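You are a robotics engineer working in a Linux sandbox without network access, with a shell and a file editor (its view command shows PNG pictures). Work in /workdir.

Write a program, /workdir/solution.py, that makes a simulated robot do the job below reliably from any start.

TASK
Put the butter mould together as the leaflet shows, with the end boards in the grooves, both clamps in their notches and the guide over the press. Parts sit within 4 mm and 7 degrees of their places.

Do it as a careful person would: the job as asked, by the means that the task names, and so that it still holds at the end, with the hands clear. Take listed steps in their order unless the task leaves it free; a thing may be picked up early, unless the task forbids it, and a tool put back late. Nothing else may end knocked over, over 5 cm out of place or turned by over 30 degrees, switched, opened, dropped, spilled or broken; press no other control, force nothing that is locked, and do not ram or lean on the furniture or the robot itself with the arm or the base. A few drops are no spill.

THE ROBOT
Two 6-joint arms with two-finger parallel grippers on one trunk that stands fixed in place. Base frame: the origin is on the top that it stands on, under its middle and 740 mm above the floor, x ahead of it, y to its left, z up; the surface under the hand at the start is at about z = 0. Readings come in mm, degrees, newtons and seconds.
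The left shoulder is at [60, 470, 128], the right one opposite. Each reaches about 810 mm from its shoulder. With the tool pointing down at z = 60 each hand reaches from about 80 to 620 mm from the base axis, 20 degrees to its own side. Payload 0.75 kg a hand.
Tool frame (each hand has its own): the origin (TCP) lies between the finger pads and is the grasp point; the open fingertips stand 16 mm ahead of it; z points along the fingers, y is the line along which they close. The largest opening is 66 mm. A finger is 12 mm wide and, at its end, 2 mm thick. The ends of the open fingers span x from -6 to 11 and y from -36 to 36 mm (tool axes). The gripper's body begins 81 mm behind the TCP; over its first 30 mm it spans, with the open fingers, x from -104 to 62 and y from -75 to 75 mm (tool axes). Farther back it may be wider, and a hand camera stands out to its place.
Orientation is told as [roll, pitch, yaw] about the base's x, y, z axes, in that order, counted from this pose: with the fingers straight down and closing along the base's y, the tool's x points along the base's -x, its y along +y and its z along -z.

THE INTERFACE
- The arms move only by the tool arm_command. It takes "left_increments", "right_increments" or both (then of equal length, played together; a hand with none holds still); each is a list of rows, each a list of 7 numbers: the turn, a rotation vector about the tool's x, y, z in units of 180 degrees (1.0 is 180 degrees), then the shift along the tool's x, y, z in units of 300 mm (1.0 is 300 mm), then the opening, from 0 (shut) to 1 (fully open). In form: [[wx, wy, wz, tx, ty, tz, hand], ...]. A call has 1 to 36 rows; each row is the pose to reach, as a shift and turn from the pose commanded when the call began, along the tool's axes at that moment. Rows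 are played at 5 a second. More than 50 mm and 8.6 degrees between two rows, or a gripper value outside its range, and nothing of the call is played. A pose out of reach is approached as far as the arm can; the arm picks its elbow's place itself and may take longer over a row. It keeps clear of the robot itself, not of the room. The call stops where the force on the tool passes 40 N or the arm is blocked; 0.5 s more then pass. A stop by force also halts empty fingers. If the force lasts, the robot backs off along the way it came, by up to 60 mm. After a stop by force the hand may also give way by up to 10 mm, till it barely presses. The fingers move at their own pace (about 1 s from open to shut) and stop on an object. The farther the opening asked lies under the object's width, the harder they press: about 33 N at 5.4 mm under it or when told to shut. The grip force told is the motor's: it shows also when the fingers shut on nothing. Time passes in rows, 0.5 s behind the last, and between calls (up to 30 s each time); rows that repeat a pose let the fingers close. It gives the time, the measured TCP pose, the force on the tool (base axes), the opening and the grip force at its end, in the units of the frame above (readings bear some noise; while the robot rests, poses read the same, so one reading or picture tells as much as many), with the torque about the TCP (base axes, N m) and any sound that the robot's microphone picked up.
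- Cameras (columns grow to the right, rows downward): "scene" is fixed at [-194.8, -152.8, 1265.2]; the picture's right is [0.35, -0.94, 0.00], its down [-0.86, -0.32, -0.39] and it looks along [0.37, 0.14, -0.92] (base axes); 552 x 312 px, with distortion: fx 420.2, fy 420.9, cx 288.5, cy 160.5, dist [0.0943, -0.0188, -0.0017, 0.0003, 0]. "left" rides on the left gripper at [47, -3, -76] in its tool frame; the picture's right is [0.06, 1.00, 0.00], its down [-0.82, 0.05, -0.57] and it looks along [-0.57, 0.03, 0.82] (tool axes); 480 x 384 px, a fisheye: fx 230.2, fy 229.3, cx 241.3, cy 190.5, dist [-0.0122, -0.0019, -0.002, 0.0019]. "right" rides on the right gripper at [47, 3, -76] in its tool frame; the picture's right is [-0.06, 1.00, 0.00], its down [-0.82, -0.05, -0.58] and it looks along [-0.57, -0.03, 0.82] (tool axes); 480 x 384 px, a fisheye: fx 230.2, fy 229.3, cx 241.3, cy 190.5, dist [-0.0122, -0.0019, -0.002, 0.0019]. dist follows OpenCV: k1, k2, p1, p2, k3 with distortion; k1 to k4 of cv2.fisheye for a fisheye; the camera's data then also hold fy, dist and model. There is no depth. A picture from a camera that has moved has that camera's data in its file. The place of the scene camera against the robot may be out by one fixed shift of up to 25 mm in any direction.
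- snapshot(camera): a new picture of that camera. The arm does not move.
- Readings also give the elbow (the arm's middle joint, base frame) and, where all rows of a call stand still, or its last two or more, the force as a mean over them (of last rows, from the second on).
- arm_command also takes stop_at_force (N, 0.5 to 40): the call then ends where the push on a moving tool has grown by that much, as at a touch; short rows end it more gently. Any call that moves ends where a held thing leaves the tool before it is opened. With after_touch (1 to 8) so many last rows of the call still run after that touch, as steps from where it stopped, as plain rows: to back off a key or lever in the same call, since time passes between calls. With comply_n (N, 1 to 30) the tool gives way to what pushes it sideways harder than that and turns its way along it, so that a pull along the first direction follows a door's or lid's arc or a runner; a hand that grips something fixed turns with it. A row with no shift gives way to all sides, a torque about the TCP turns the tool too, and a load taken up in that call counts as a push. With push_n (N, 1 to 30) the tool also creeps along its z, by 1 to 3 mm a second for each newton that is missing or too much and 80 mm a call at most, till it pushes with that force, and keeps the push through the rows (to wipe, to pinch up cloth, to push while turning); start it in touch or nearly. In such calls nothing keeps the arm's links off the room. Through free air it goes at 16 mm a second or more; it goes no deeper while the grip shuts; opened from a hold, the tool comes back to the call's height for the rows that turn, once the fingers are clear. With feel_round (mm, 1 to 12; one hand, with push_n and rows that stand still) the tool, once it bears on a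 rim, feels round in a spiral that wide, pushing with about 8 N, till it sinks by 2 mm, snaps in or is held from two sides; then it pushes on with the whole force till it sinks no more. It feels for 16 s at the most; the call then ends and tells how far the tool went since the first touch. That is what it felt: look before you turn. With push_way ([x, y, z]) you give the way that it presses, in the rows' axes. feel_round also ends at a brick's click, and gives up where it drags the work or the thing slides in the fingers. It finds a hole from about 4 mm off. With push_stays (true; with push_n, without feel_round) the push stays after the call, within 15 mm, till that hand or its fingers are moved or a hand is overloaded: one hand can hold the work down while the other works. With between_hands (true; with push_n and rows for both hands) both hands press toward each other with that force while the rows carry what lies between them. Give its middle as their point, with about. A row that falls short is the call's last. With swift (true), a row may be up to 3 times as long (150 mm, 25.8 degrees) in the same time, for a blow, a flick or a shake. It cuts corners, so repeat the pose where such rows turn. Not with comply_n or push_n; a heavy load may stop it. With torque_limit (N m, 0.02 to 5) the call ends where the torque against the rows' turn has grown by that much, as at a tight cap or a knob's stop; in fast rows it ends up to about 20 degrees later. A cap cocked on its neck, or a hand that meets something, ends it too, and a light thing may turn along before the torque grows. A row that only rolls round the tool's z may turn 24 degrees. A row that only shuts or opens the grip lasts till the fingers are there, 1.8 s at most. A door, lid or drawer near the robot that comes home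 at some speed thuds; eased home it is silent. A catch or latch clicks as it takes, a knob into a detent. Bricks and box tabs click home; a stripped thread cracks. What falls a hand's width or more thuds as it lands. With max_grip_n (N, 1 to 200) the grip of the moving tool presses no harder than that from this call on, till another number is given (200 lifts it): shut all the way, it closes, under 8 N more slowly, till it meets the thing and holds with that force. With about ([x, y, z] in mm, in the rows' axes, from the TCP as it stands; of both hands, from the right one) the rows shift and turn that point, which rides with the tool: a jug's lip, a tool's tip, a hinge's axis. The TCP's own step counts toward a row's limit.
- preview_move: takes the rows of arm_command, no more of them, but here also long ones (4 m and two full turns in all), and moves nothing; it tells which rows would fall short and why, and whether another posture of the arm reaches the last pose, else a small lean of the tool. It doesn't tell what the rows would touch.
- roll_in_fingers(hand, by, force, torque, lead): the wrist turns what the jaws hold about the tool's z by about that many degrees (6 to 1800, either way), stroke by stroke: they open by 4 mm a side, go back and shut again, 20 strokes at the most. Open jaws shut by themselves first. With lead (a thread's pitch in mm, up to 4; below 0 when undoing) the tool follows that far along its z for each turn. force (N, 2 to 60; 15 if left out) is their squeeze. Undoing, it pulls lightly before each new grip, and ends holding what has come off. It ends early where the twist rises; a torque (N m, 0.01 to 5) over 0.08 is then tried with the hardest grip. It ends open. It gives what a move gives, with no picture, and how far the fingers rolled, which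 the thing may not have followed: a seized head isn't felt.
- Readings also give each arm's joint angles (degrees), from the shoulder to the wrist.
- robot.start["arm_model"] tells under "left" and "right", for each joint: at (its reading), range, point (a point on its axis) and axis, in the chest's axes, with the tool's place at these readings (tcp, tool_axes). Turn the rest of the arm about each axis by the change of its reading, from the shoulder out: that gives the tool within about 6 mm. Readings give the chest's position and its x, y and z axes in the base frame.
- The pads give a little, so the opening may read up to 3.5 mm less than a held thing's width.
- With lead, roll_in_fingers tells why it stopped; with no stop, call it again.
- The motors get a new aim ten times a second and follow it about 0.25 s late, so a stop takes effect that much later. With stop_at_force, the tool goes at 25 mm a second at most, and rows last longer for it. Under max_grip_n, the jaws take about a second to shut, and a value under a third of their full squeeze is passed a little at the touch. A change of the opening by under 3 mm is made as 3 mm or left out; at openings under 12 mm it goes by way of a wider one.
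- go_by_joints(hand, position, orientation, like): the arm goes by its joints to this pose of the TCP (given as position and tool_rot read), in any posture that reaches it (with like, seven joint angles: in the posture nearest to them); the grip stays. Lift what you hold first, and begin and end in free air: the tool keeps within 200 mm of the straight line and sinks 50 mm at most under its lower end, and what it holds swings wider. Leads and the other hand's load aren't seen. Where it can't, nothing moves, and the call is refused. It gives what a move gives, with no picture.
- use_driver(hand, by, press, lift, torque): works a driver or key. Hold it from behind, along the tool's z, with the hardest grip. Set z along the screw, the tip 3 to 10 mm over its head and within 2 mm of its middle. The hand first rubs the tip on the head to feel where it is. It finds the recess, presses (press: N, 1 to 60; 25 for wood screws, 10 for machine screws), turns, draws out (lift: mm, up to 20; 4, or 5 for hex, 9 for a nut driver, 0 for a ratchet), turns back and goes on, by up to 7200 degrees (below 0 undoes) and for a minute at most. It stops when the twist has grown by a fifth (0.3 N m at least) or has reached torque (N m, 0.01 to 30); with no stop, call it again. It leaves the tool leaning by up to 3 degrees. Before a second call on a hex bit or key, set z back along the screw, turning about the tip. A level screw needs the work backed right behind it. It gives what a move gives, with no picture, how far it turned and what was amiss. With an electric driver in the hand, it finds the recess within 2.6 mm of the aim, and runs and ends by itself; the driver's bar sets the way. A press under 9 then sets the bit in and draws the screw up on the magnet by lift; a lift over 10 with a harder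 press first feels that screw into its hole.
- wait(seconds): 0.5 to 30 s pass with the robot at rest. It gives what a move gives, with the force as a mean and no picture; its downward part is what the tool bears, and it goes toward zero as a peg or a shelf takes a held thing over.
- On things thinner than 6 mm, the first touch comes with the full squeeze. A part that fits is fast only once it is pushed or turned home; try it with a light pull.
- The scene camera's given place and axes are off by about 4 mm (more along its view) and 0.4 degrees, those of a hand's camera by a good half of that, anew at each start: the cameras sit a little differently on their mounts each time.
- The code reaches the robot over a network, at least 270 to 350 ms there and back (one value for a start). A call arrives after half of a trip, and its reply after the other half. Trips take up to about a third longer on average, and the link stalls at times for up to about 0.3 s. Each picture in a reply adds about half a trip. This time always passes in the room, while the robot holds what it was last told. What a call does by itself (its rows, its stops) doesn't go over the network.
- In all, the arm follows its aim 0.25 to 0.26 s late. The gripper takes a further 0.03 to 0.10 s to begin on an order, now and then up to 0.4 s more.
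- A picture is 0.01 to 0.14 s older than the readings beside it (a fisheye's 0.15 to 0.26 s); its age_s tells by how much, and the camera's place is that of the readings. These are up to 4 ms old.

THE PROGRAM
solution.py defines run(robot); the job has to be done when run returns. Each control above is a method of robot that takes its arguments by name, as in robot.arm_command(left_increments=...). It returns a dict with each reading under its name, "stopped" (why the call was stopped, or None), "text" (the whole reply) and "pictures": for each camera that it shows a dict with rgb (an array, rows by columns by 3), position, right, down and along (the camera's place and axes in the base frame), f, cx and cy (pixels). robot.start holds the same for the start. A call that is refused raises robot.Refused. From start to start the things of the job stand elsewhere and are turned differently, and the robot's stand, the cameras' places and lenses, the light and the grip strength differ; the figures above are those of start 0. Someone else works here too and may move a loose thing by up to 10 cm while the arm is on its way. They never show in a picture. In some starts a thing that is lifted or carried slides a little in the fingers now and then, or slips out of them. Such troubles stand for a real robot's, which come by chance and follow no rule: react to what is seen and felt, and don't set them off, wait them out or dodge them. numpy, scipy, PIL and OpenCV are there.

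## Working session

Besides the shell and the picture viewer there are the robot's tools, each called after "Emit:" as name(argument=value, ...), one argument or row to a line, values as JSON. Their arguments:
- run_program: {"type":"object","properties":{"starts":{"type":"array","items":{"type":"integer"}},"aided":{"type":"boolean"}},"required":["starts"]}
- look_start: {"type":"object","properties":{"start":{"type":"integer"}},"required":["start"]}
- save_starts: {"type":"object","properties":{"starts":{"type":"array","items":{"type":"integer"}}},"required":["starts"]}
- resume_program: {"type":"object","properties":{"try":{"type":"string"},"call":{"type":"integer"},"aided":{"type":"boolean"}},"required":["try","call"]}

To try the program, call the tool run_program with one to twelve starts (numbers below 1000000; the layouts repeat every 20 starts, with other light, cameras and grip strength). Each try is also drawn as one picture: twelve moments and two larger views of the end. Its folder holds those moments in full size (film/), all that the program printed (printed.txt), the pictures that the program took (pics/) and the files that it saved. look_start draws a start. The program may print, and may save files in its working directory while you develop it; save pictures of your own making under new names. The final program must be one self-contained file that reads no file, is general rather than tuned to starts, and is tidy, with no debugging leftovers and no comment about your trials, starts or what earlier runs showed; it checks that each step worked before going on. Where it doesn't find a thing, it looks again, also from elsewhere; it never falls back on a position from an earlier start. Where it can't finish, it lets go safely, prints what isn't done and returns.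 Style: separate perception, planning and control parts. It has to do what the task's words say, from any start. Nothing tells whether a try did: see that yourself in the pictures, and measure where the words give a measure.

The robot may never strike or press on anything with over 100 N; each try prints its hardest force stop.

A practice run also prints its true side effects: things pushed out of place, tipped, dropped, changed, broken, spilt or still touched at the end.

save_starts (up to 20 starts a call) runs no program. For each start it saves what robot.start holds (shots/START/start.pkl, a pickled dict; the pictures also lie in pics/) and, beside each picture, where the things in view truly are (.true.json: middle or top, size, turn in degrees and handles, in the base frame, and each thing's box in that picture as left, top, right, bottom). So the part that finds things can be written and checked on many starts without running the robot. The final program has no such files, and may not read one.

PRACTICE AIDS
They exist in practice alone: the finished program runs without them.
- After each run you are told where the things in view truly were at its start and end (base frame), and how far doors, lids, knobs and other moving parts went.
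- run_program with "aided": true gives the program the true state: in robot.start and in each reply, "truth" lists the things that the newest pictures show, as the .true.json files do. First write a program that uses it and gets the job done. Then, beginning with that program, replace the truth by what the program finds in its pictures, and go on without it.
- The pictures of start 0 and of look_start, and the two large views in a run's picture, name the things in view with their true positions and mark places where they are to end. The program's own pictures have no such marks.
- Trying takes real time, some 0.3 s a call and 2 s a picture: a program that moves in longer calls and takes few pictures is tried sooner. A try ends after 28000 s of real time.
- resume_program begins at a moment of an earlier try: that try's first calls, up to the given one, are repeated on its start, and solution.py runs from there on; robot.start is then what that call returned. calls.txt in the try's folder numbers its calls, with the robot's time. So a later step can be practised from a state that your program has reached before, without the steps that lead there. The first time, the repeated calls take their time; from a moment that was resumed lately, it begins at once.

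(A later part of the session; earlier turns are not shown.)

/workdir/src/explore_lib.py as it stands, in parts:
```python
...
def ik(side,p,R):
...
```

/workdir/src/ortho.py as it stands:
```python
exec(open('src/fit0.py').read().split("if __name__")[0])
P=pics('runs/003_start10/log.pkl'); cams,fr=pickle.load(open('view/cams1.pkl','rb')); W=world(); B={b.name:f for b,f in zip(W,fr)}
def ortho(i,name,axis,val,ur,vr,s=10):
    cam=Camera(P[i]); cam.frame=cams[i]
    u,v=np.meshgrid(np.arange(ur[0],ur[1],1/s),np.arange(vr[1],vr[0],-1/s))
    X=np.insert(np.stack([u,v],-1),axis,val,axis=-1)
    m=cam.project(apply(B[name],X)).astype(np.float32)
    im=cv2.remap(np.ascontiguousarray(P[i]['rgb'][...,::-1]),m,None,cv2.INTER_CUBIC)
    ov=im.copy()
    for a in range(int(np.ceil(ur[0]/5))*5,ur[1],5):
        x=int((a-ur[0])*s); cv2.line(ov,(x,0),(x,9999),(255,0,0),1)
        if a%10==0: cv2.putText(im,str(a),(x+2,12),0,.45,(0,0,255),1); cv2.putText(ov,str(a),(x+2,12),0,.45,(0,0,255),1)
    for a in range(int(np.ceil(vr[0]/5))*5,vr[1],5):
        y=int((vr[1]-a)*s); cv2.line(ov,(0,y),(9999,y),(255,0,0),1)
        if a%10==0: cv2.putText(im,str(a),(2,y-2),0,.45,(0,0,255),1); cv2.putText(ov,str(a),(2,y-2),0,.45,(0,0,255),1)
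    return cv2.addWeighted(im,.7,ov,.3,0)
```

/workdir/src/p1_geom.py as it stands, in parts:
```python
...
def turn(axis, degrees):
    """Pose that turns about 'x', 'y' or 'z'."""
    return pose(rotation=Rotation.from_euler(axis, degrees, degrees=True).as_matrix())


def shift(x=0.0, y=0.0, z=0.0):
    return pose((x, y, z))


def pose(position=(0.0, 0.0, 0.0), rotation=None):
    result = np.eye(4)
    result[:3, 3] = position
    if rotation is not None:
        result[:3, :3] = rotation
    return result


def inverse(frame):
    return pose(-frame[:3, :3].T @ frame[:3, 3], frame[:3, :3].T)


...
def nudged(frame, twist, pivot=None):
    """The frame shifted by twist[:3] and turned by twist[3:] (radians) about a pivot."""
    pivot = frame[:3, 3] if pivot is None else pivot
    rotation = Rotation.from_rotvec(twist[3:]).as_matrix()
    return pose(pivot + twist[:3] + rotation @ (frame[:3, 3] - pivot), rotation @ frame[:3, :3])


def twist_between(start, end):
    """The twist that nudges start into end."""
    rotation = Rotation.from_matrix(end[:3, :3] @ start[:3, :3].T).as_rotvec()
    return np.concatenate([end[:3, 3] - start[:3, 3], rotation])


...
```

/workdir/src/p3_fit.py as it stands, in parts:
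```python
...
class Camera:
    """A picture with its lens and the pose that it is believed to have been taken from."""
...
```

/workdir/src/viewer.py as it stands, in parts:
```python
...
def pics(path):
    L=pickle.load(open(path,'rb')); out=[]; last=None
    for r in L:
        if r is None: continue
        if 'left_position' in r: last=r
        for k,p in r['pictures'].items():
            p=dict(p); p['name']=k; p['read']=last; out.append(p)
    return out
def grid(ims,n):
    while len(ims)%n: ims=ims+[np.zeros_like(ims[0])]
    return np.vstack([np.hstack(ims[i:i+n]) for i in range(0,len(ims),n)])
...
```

View /workdir/view/a.png

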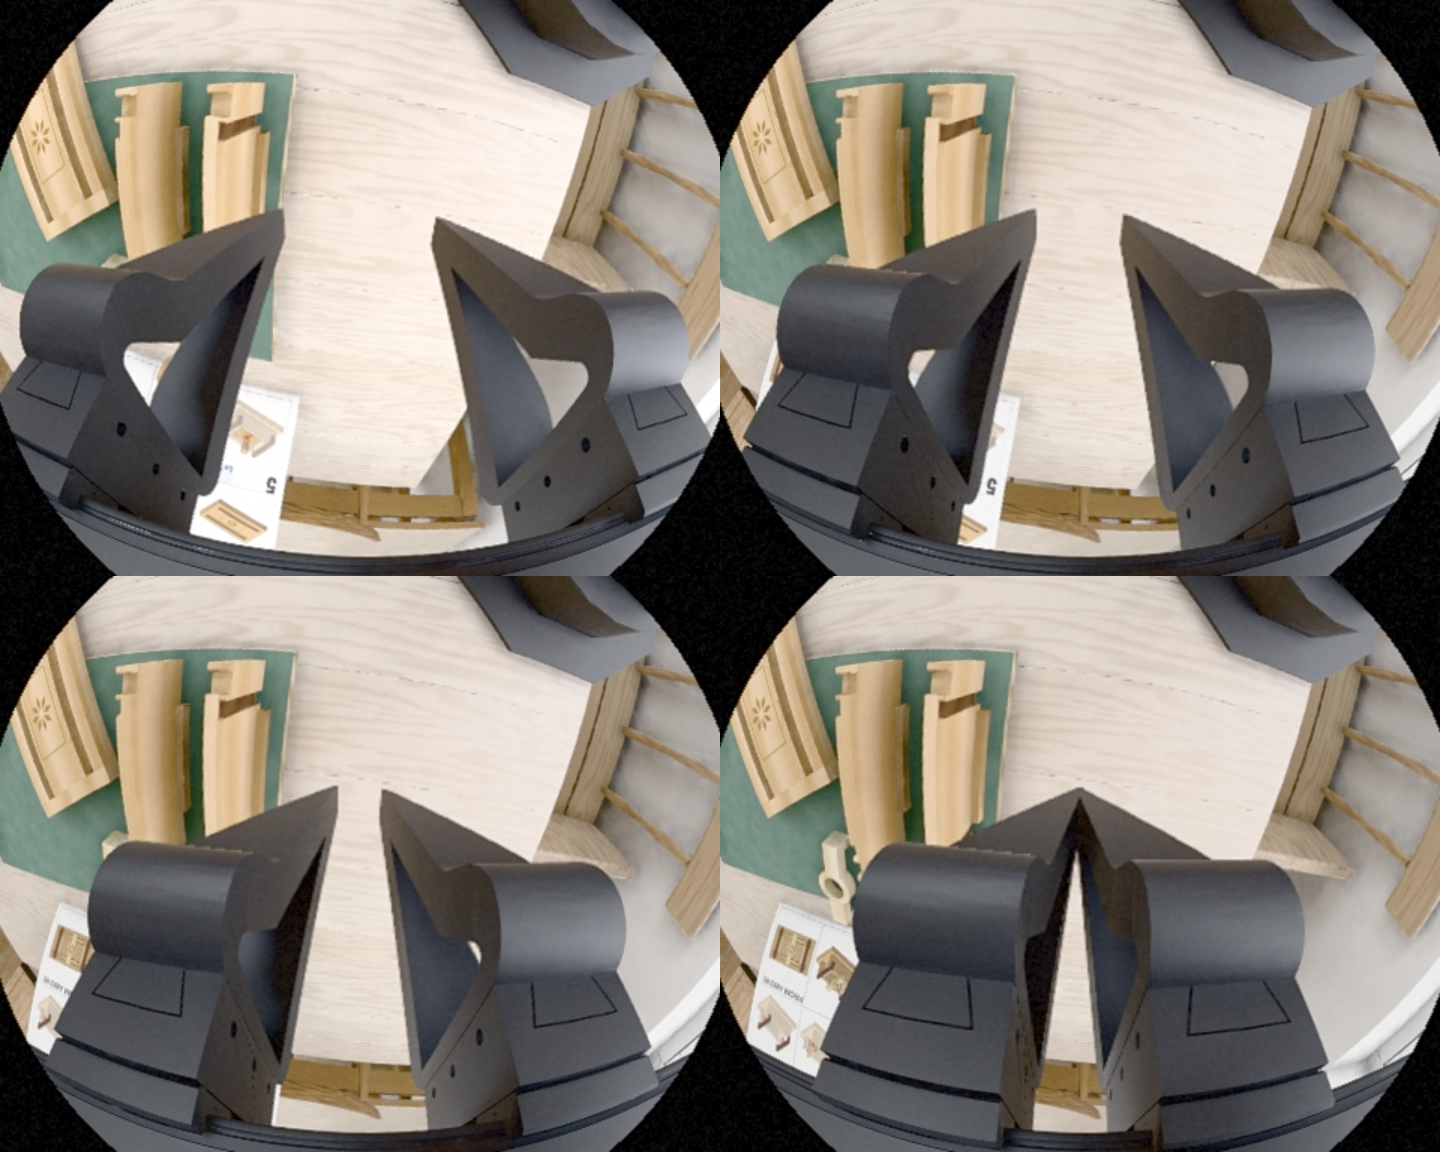

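```bash
cd /workdir; cat > src/plot.py <<'EOF'
import cv2, numpy as np
def plot(series,W=480,H=360,title='',equal=False):
    im=np.full((H,W,3),255,np.uint8)
    X=np.concatenate([s[0] for s in series]); Y=np.concatenate([s[1] for s in series])
    x0,x1,y0,y1=X.min(),X.max()+1e-9,Y.min(),Y.max()+1e-9
    f=lambda x,y:(int(45+(x-x0)/(x1-x0)*(W-60)),int(H-25-(y-y0)/(y1-y0)*(H-50)))
    for v in np.linspace(y0,y1,5): cv2.line(im,f(x0,v),f(x1,v),(225,225,225)); cv2.putText(im,'%.2f'%v,(0,f(x0,v)[1]),0,.4,(0,0,0))
    for v in np.linspace(x0,x1,5): cv2.line(im,f(v,y0),f(v,y1),(225,225,225)); cv2.putText(im,'%.2f'%v,(f(v,y0)[0]-20,H-8),0,.4,(0,0,0))
    for s,c in zip(series,[(200,0,0),(0,0,220),(0,150,0),(0,140,220),(150,0,150),(0,0,0)]*4):
        pts=[f(x,y) for x,y in zip(s[0],s[1])]
        if len(s)<3:
            for a,b in zip(pts,pts[1:]): cv2.line(im,a,b,c,1,cv2.LINE_AA)
        for a in pts: cv2.circle(im,a,2,c,-1)
    cv2.putText(im,title,(50,15),0,.5,(0,0,0)); return im
EOF
python3 - <<'EOF'
exec(open('src/ortho.py').read())
from explore_lib import ik, rpy2R
from plot import plot
P4=pics('runs/004_start10/log.pkl')
Mm=pose([47,-3,-75.5],Rotation.from_matrix([[0.06,-0.817,-0.5735],[0.9982,0.0494,0.0343],[0,-0.5745,0.8185]]).as_matrix())
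Q=[];C=[];J=[]
for p in P4[:-4]:
    T=Camera(p).told@inverse(Mm); _,pc,Rc=p['read']['cmd']; Q.append(ik('left',T[:3,3],T[:3,:3])); C.append(ik('left',pc,Rc)); J.append(p['read']['left_joint angles'])
Q=np.array(Q);C=np.array(C);J=np.array(J)
cv2.imwrite('view/a.png',grid([plot([(C[:,j],Q[:,j]),(C[:,j],J[:,j],0)],title=f'q{j+1} vs cmd') for j in (0,1,3,5,6)]+[plot([(np.arange(len(C)),C[:,1]),(np.arange(len(C)),J[:,1])])],3))
EOF
```

```text
(no output)
```

View /workdir/view/a.png

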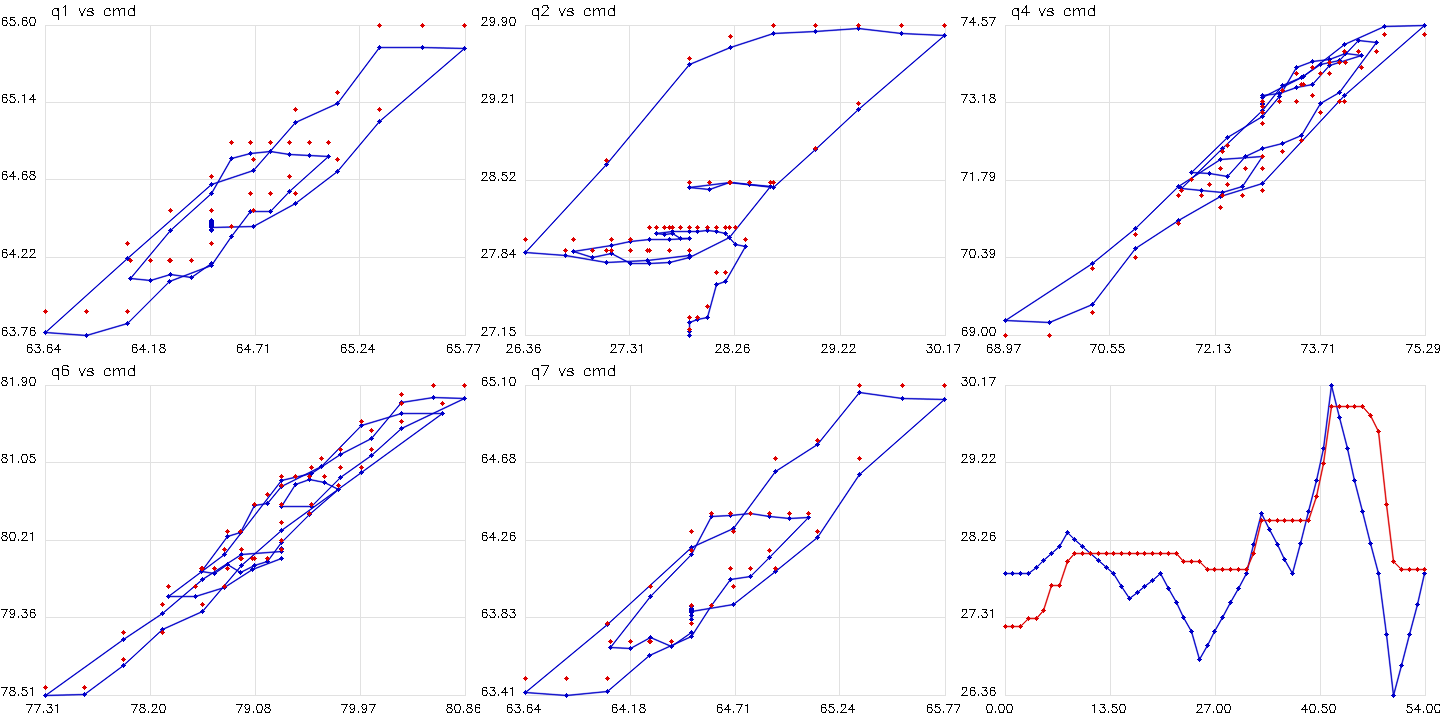

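```bash
cd /workdir; cat > src/kinfit.py <<'EOF'
exec(open('src/ortho.py').read())
from explore_lib import ik, rpy2R
from scipy.optimize import least_squares
def fk(side,q):
    s=-1 if side=='left' else 1
    return shift(60,-s*470,128)@turn('z',s*q[0])@turn('y',q[1])@shift(59.5,0,300)@turn('y',q[3])@shift(0,0,300)@turn('z',s*q[4])@turn('y',q[5])@turn('z',s*q[6])@shift(0,0,199.8)
np.set_printoptions(linewidth=200,suppress=True,precision=2)
for side,sg in (('left',1),('right',-1)):
    idx=[i for i in cams if P[i]['name']==side]
    Mm=pose([47,-3*sg,-75.6],Rotation.from_matrix([[0.06*sg,-0.817,-0.5735],[0.9982,0.049*sg,0.0343*sg],[0,-0.5745,0.8185]]).as_matrix())
    Q=[];TT=[]
    for i in idx:
        T=Camera(P[i]).told@inverse(Mm); Q.append(ik(side,T[:3,3],T[:3,:3])); TT.append(cams[i]@inverse(Mm))
    def model(x,q):
        d=np.insert(x[:6],2,0); s2=np.sin(np.radians(q[1]+11)); s4=np.sin(np.radians(q[1]+q[3])); s6=np.sin(np.radians(q[1]+q[3]+q[5]))
        d[1]+=x[18]*(s2+.6*s4); d[3]+=x[19]*s4; d[5]+=x[20]*s6
        d+=np.insert(x[21:27],2,0)*(q-np.array([45,10,0,95,0,75,0]))/100
        T=fk(side,q+d); T=T@pose(x[6:9],Rotation.from_rotvec(np.radians(x[9:12])).as_matrix())
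        return nudged(T,np.r_[x[12:15],np.radians(x[15:18])],np.array([60,sg*470,0.]))
    for name,sd in (('offs+shift',[5]*6+[1e-3]*6+[5]*3+[1e-3]*12),('+toolpos',[5]*6+[5]*3+[1e-3]*3+[5]*3+[1e-3]*12),('+toolrot',[5]*6+[5]*6+[5]*3+[1e-3]*12),('+baserot',[5]*6+[5]*6+[5]*3+[.5]*3+[1e-3]*9),('+grav',[5]*6+[5]*6+[5]*3+[.5]*3+[2]*3+[1e-3]*6),('+gain',[5]*6+[5]*6+[5]*3+[.5]*3+[2]*3+[1]*6)):
        def res(x): return np.array([twist_between(model(x,q),T)*np.r_[1,1,1,[57.3]*3] for q,T in zip(Q,TT)])
        s=least_squares(lambda x:np.r_[(res(x)/np.r_[.5,.5,.5,.15,.15,.15]).ravel(),x/sd],np.zeros(27))
        print(side,name,'rms',np.sqrt((res(s.x)**2).mean(0)),'\n   ',s.x)
EOF
python3 src/kinfit.py; python3 - <<'EOF'
exec(open('src/ortho.py').read())
P4=pics('runs/004_start10/log.pkl')
print([p['read']['left_grip_width'] for p in P4[-5:]])
ims=[]
for p in (P4[-4],P4[-2]):
    im=cv2.resize(np.ascontiguousarray(((p['rgb'][...,::-1]/255.)**.6*255).astype(np.uint8))[120:260,0:330],None,fx=4.5,fy=4.5,interpolation=cv2.INTER_CUBIC)
    for x in range(0,330,20): cv2.line(im,(int((x+.5)*4.5),0),(int((x+.5)*4.5),999),(255,0,0)); cv2.putText(im,str(x),(int(x*4.5)+4,12),0,.45,(0,0,255))
    for y in range(120,260,20): cv2.line(im,(0,int((y-120+.5)*4.5)),(1999,int((y-120+.5)*4.5)),(255,0,0)); cv2.putText(im,str(y),(0,int((y-120)*4.5)+26),0,.45,(0,0,255))
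    ims.append(im)
cv2.imwrite('view/a.png',np.vstack(ims))
EOF
```

```text
left offs+shift rms [1.34 1.3  0.95 0.49 0.28 0.08] 
    [-1.32  0.08 -0.12  2.78 -0.85  3.82  0.    0.   -0.   -0.   -0.   -0.   -8.13  3.01  3.95  0.   -0.    0.   -0.   -0.   -0.    0.   -0.    0.    0.   -0.   -0.  ]
left +toolpos rms [0.36 0.58 0.79 0.46 0.29 0.11] 
    [-1.33 -0.14 -0.01  2.75 -0.66  3.83  1.36  1.42 -3.59 -0.   -0.   -0.   -6.99  0.36 -0.09  0.   -0.    0.    0.   -0.   -0.    0.    0.    0.    0.    0.   -0.  ]
left +toolrot rms [0.36 0.35 0.74 0.14 0.13 0.05] 
    [-1.32 -0.05  0.25  2.91 -0.81  1.88  1.45  1.35 -3.77 -0.17 -0.59 -1.88 -6.18  0.23  1.68  0.   -0.    0.    0.   -0.   -0.    0.    0.    0.    0.   -0.    0.  ]
left +baserot rms [0.31 0.28 0.33 0.06 0.06 0.04] 
    [-1.33  0.22  0.3   3.09 -0.78  1.87  1.38  1.27 -4.49 -0.08 -0.46 -1.87 -4.56 -0.03  0.43 -0.1  -0.5   0.01 -0.   -0.   -0.    0.   -0.    0.    0.    0.    0.  ]
left +grav rms [0.3  0.23 0.32 0.07 0.07 0.04] 
    [-1.33  0.21  0.85  3.09 -0.73  1.87  1.39  1.26 -4.47 -0.07 -0.45 -1.87 -4.63  0.09  0.28 -0.1  -0.5   0.01  0.03 -0.64 -0.19  0.    0.    0.    0.   -0.    0.  ]
left +gain rms [0.26 0.2  0.29 0.05 0.06 0.04] 
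    [-1.32  0.12  0.11  3.08 -0.63  1.88  1.37  1.28 -4.77 -0.07 -0.42 -1.88 -4.75  0.41 -0.46 -0.01 -0.44  0.01  0.02  0.03 -0.19  0.09  0.27  0.34  0.33  0.13  0.02]
right offs+shift rms [0.69 0.68 0.59 0.16 0.11 0.06] 
    [-0.75 -0.3  -0.23  4.13 -0.46 -6.8  -0.    0.   -0.   -0.   -0.   -0.    1.86 -6.58  0.27  0.    0.   -0.   -0.   -0.    0.    0.   -0.    0.    0.   -0.   -0.  ]
right +toolpos rms [0.27 0.24 0.58 0.14 0.12 0.07] 
    [-0.81 -0.38 -0.18  4.16 -0.41 -6.86 -0.61  0.87 -1.89 -0.   -0.   -0.    2.   -6.49 -1.82  0.    0.   -0.   -0.   -0.   -0.    0.   -0.    0.    0.   -0.   -0.  ]
right +toolrot rms [0.24 0.24 0.59 0.12 0.08 0.07] 
    [-0.82 -0.32 -0.14  4.18 -0.43 -3.45 -0.58  0.93 -1.93 -0.03 -0.14 -3.45  2.07 -6.38 -1.32  0.    0.   -0.   -0.   -0.   -0.    0.   -0.    0.    0.   -0.   -0.  ]
right +baserot rms [0.17 0.24 0.39 0.11 0.06 0.05] 
    [-0.77 -0.03 -0.09  4.06 -0.57 -3.42 -0.44  0.93 -1.52  0.02 -0.13 -3.42  2.16 -5.83 -0.4   0.3  -0.06 -0.01 -0.   -0.   -0.    0.   -0.    0.    0.    0.   -0.  ]
right +grav rms [0.16 0.25 0.34 0.11 0.07 0.05] 
    [-0.77  0.    0.22  4.07 -0.54 -3.42 -0.42  0.95 -1.42  0.02 -0.13 -3.42  2.13 -6.01 -0.38  0.28 -0.07 -0.01 -0.02 -0.38 -0.04  0.    0.   -0.    0.    0.   -0.  ]
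right +gain rms [0.17 0.25 0.29 0.09 0.06 0.05] 
    [-0.77  0.23  0.64  4.07 -0.57 -3.43 -0.46  0.96 -1.56 -0.   -0.13 -3.43  1.88 -6.19 -0.05  0.27 -0.07 -0.01 -0.19 -0.86  0.38 -0.1   0.25  0.05  0.21  0.79  0.03]
[66.1, 46.1, 26.1, 13.0, 0.0]
```

View /workdir/view/a.png

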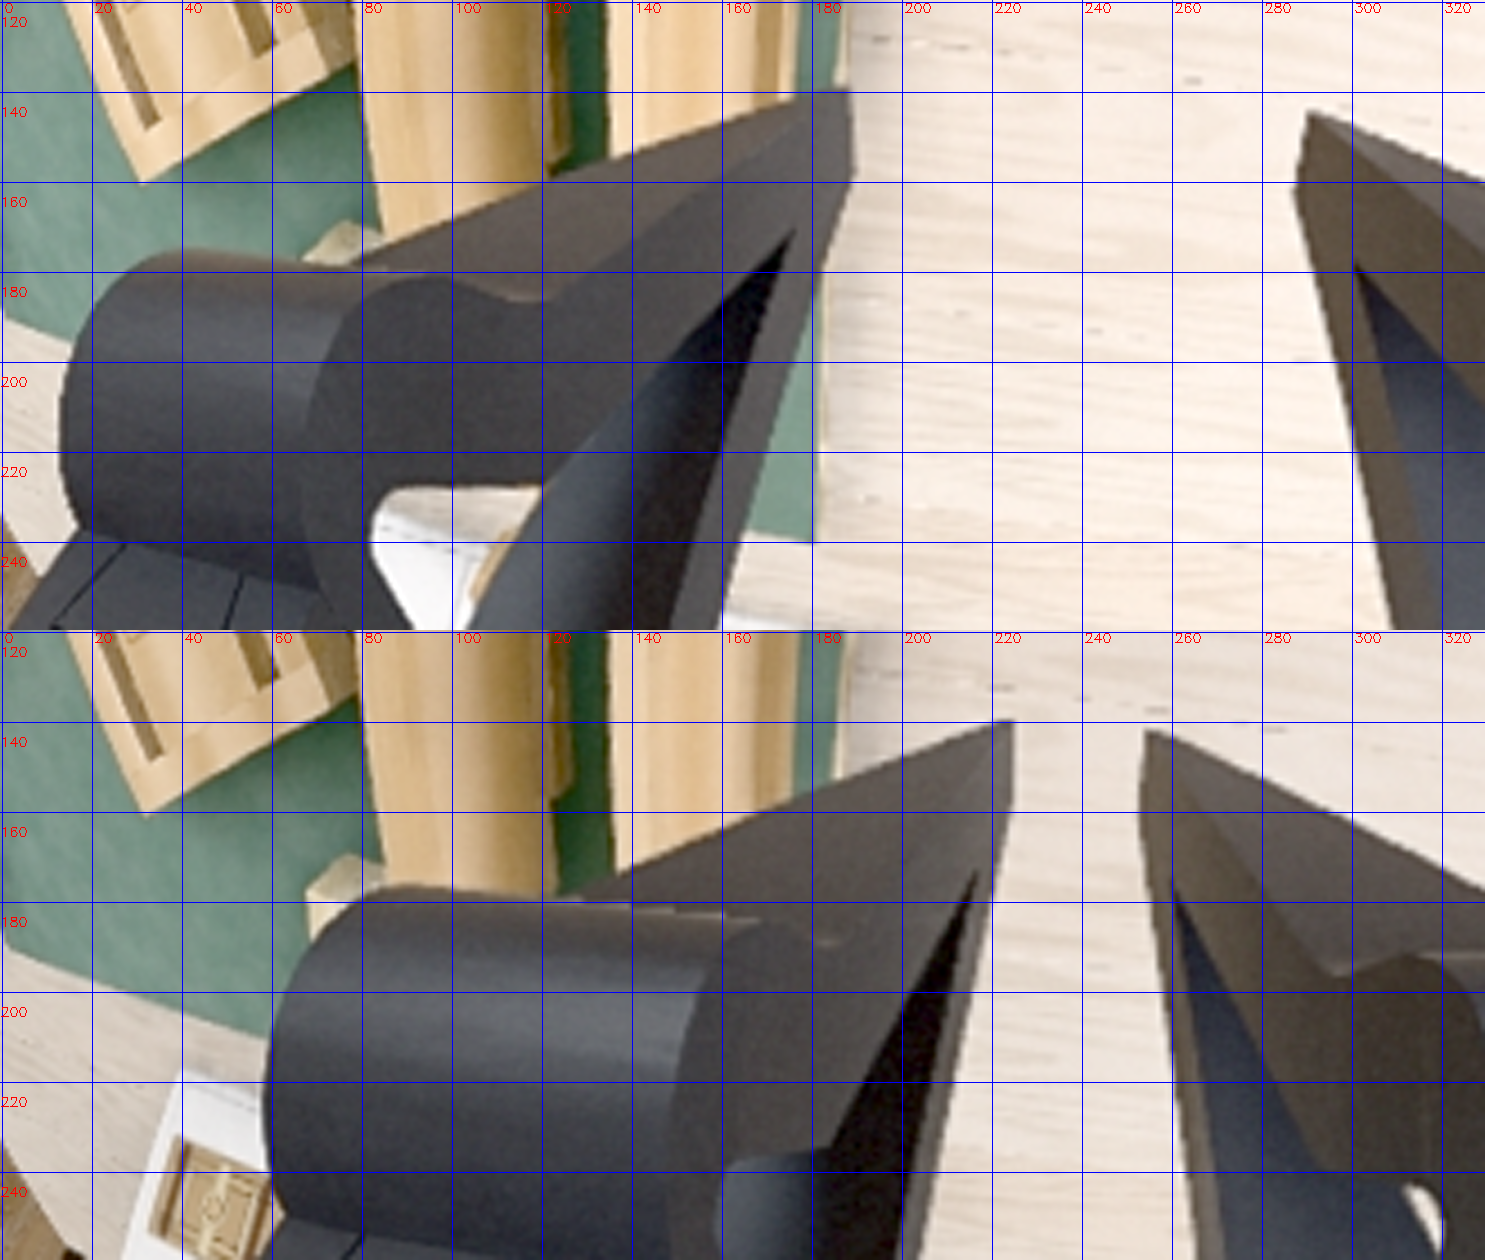

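```bash
cd /workdir; ls -la . src runs view
```

```text
.:
total 40
drwxr-xr-x  8 agent agent 4096 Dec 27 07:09 .
drwxr-xr-x 22 root  root  4096 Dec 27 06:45 ..
drwxr-xr-x  2 agent agent 4096 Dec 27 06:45 pics
drwxr-xr-x  5 agent agent 4096 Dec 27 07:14 runs
drwxr-xr-x 22 agent agent 4096 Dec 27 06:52 shots
-rw-r--r--  1 agent agent 3417 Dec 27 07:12 solution.py
drwxr-xr-x  2 agent agent 4096 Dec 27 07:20 src
drwxr-xr-x  3 agent agent 4096 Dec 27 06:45 start0
drwxr-xr-x  2 agent agent 4096 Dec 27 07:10 view

runs:
total 20
drwxr-xr-x 5 agent agent 4096 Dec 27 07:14 .
drwxr-xr-x 8 agent agent 4096 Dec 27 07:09 ..
drwxr-xr-x 4 agent agent 4096 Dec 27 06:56 002_start10
drwxr-xr-x 4 agent agent 4096 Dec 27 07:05 003_start10
drwxr-xr-x 4 agent agent 4096 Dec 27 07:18 004_start10

src:
total 76
drwxr-xr-x 2 agent agent  4096 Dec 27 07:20 .
drwxr-xr-x 8 agent agent  4096 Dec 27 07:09 ..
-rw-r--r-- 1 agent agent  1269 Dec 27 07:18 an4.py
-rw-r--r-- 1 agent agent  3950 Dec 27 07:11 bundle.py
-rw-r--r-- 1 agent agent  2608 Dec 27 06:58 explore_lib.py
-rw-r--r-- 1 agent agent  2352 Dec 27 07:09 fit0.py
-rw-r--r-- 1 agent agent  1348 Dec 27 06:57 kin0.py
-rw-r--r-- 1 agent agent  1831 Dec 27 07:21 kinfit.py
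-rw-r--r-- 1 agent agent  1077 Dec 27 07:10 ortho.py
-rw-r--r-- 1 agent agent   502 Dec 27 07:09 p0_head.py
-rw-r--r-- 1 agent agent  7775 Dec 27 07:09 p1_geom.py
-rw-r--r-- 1 agent agent 14043 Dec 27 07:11 p3_fit.py
-rw-r--r-- 1 agent agent   947 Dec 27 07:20 plot.py
-rw-r--r-- 1 agent agent  1902 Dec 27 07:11 shapes0.py
-rw-r--r-- 1 agent agent  1376 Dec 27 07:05 viewer.py

view:
total 16252
drwxr-xr-x 2 agent agent    4096 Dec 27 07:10 .
drwxr-xr-x 8 agent agent    4096 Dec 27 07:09 ..
-rw-r--r-- 1 agent agent 1796333 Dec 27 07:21 a.png
-rw-r--r-- 1 agent agent 2659176 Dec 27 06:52 all0.png
-rw-r--r-- 1 agent agent 2744809 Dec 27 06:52 all1.png
-rw-r--r-- 1 agent agent 2236079 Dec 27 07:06 b.png
-rw-r--r-- 1 agent agent 2269807 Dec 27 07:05 c.png
-rw-r--r-- 1 agent agent    5630 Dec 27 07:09 cams0.pkl
-rw-r--r-- 1 agent agent    7236 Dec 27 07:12 cams1.pkl
-rw-r--r-- 1 agent agent 1609792 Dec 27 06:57 h.png
-rw-r--r-- 1 agent agent 1308442 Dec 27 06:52 s0.png
-rw-r--r-- 1 agent agent 1972630 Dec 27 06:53 s12.png
```

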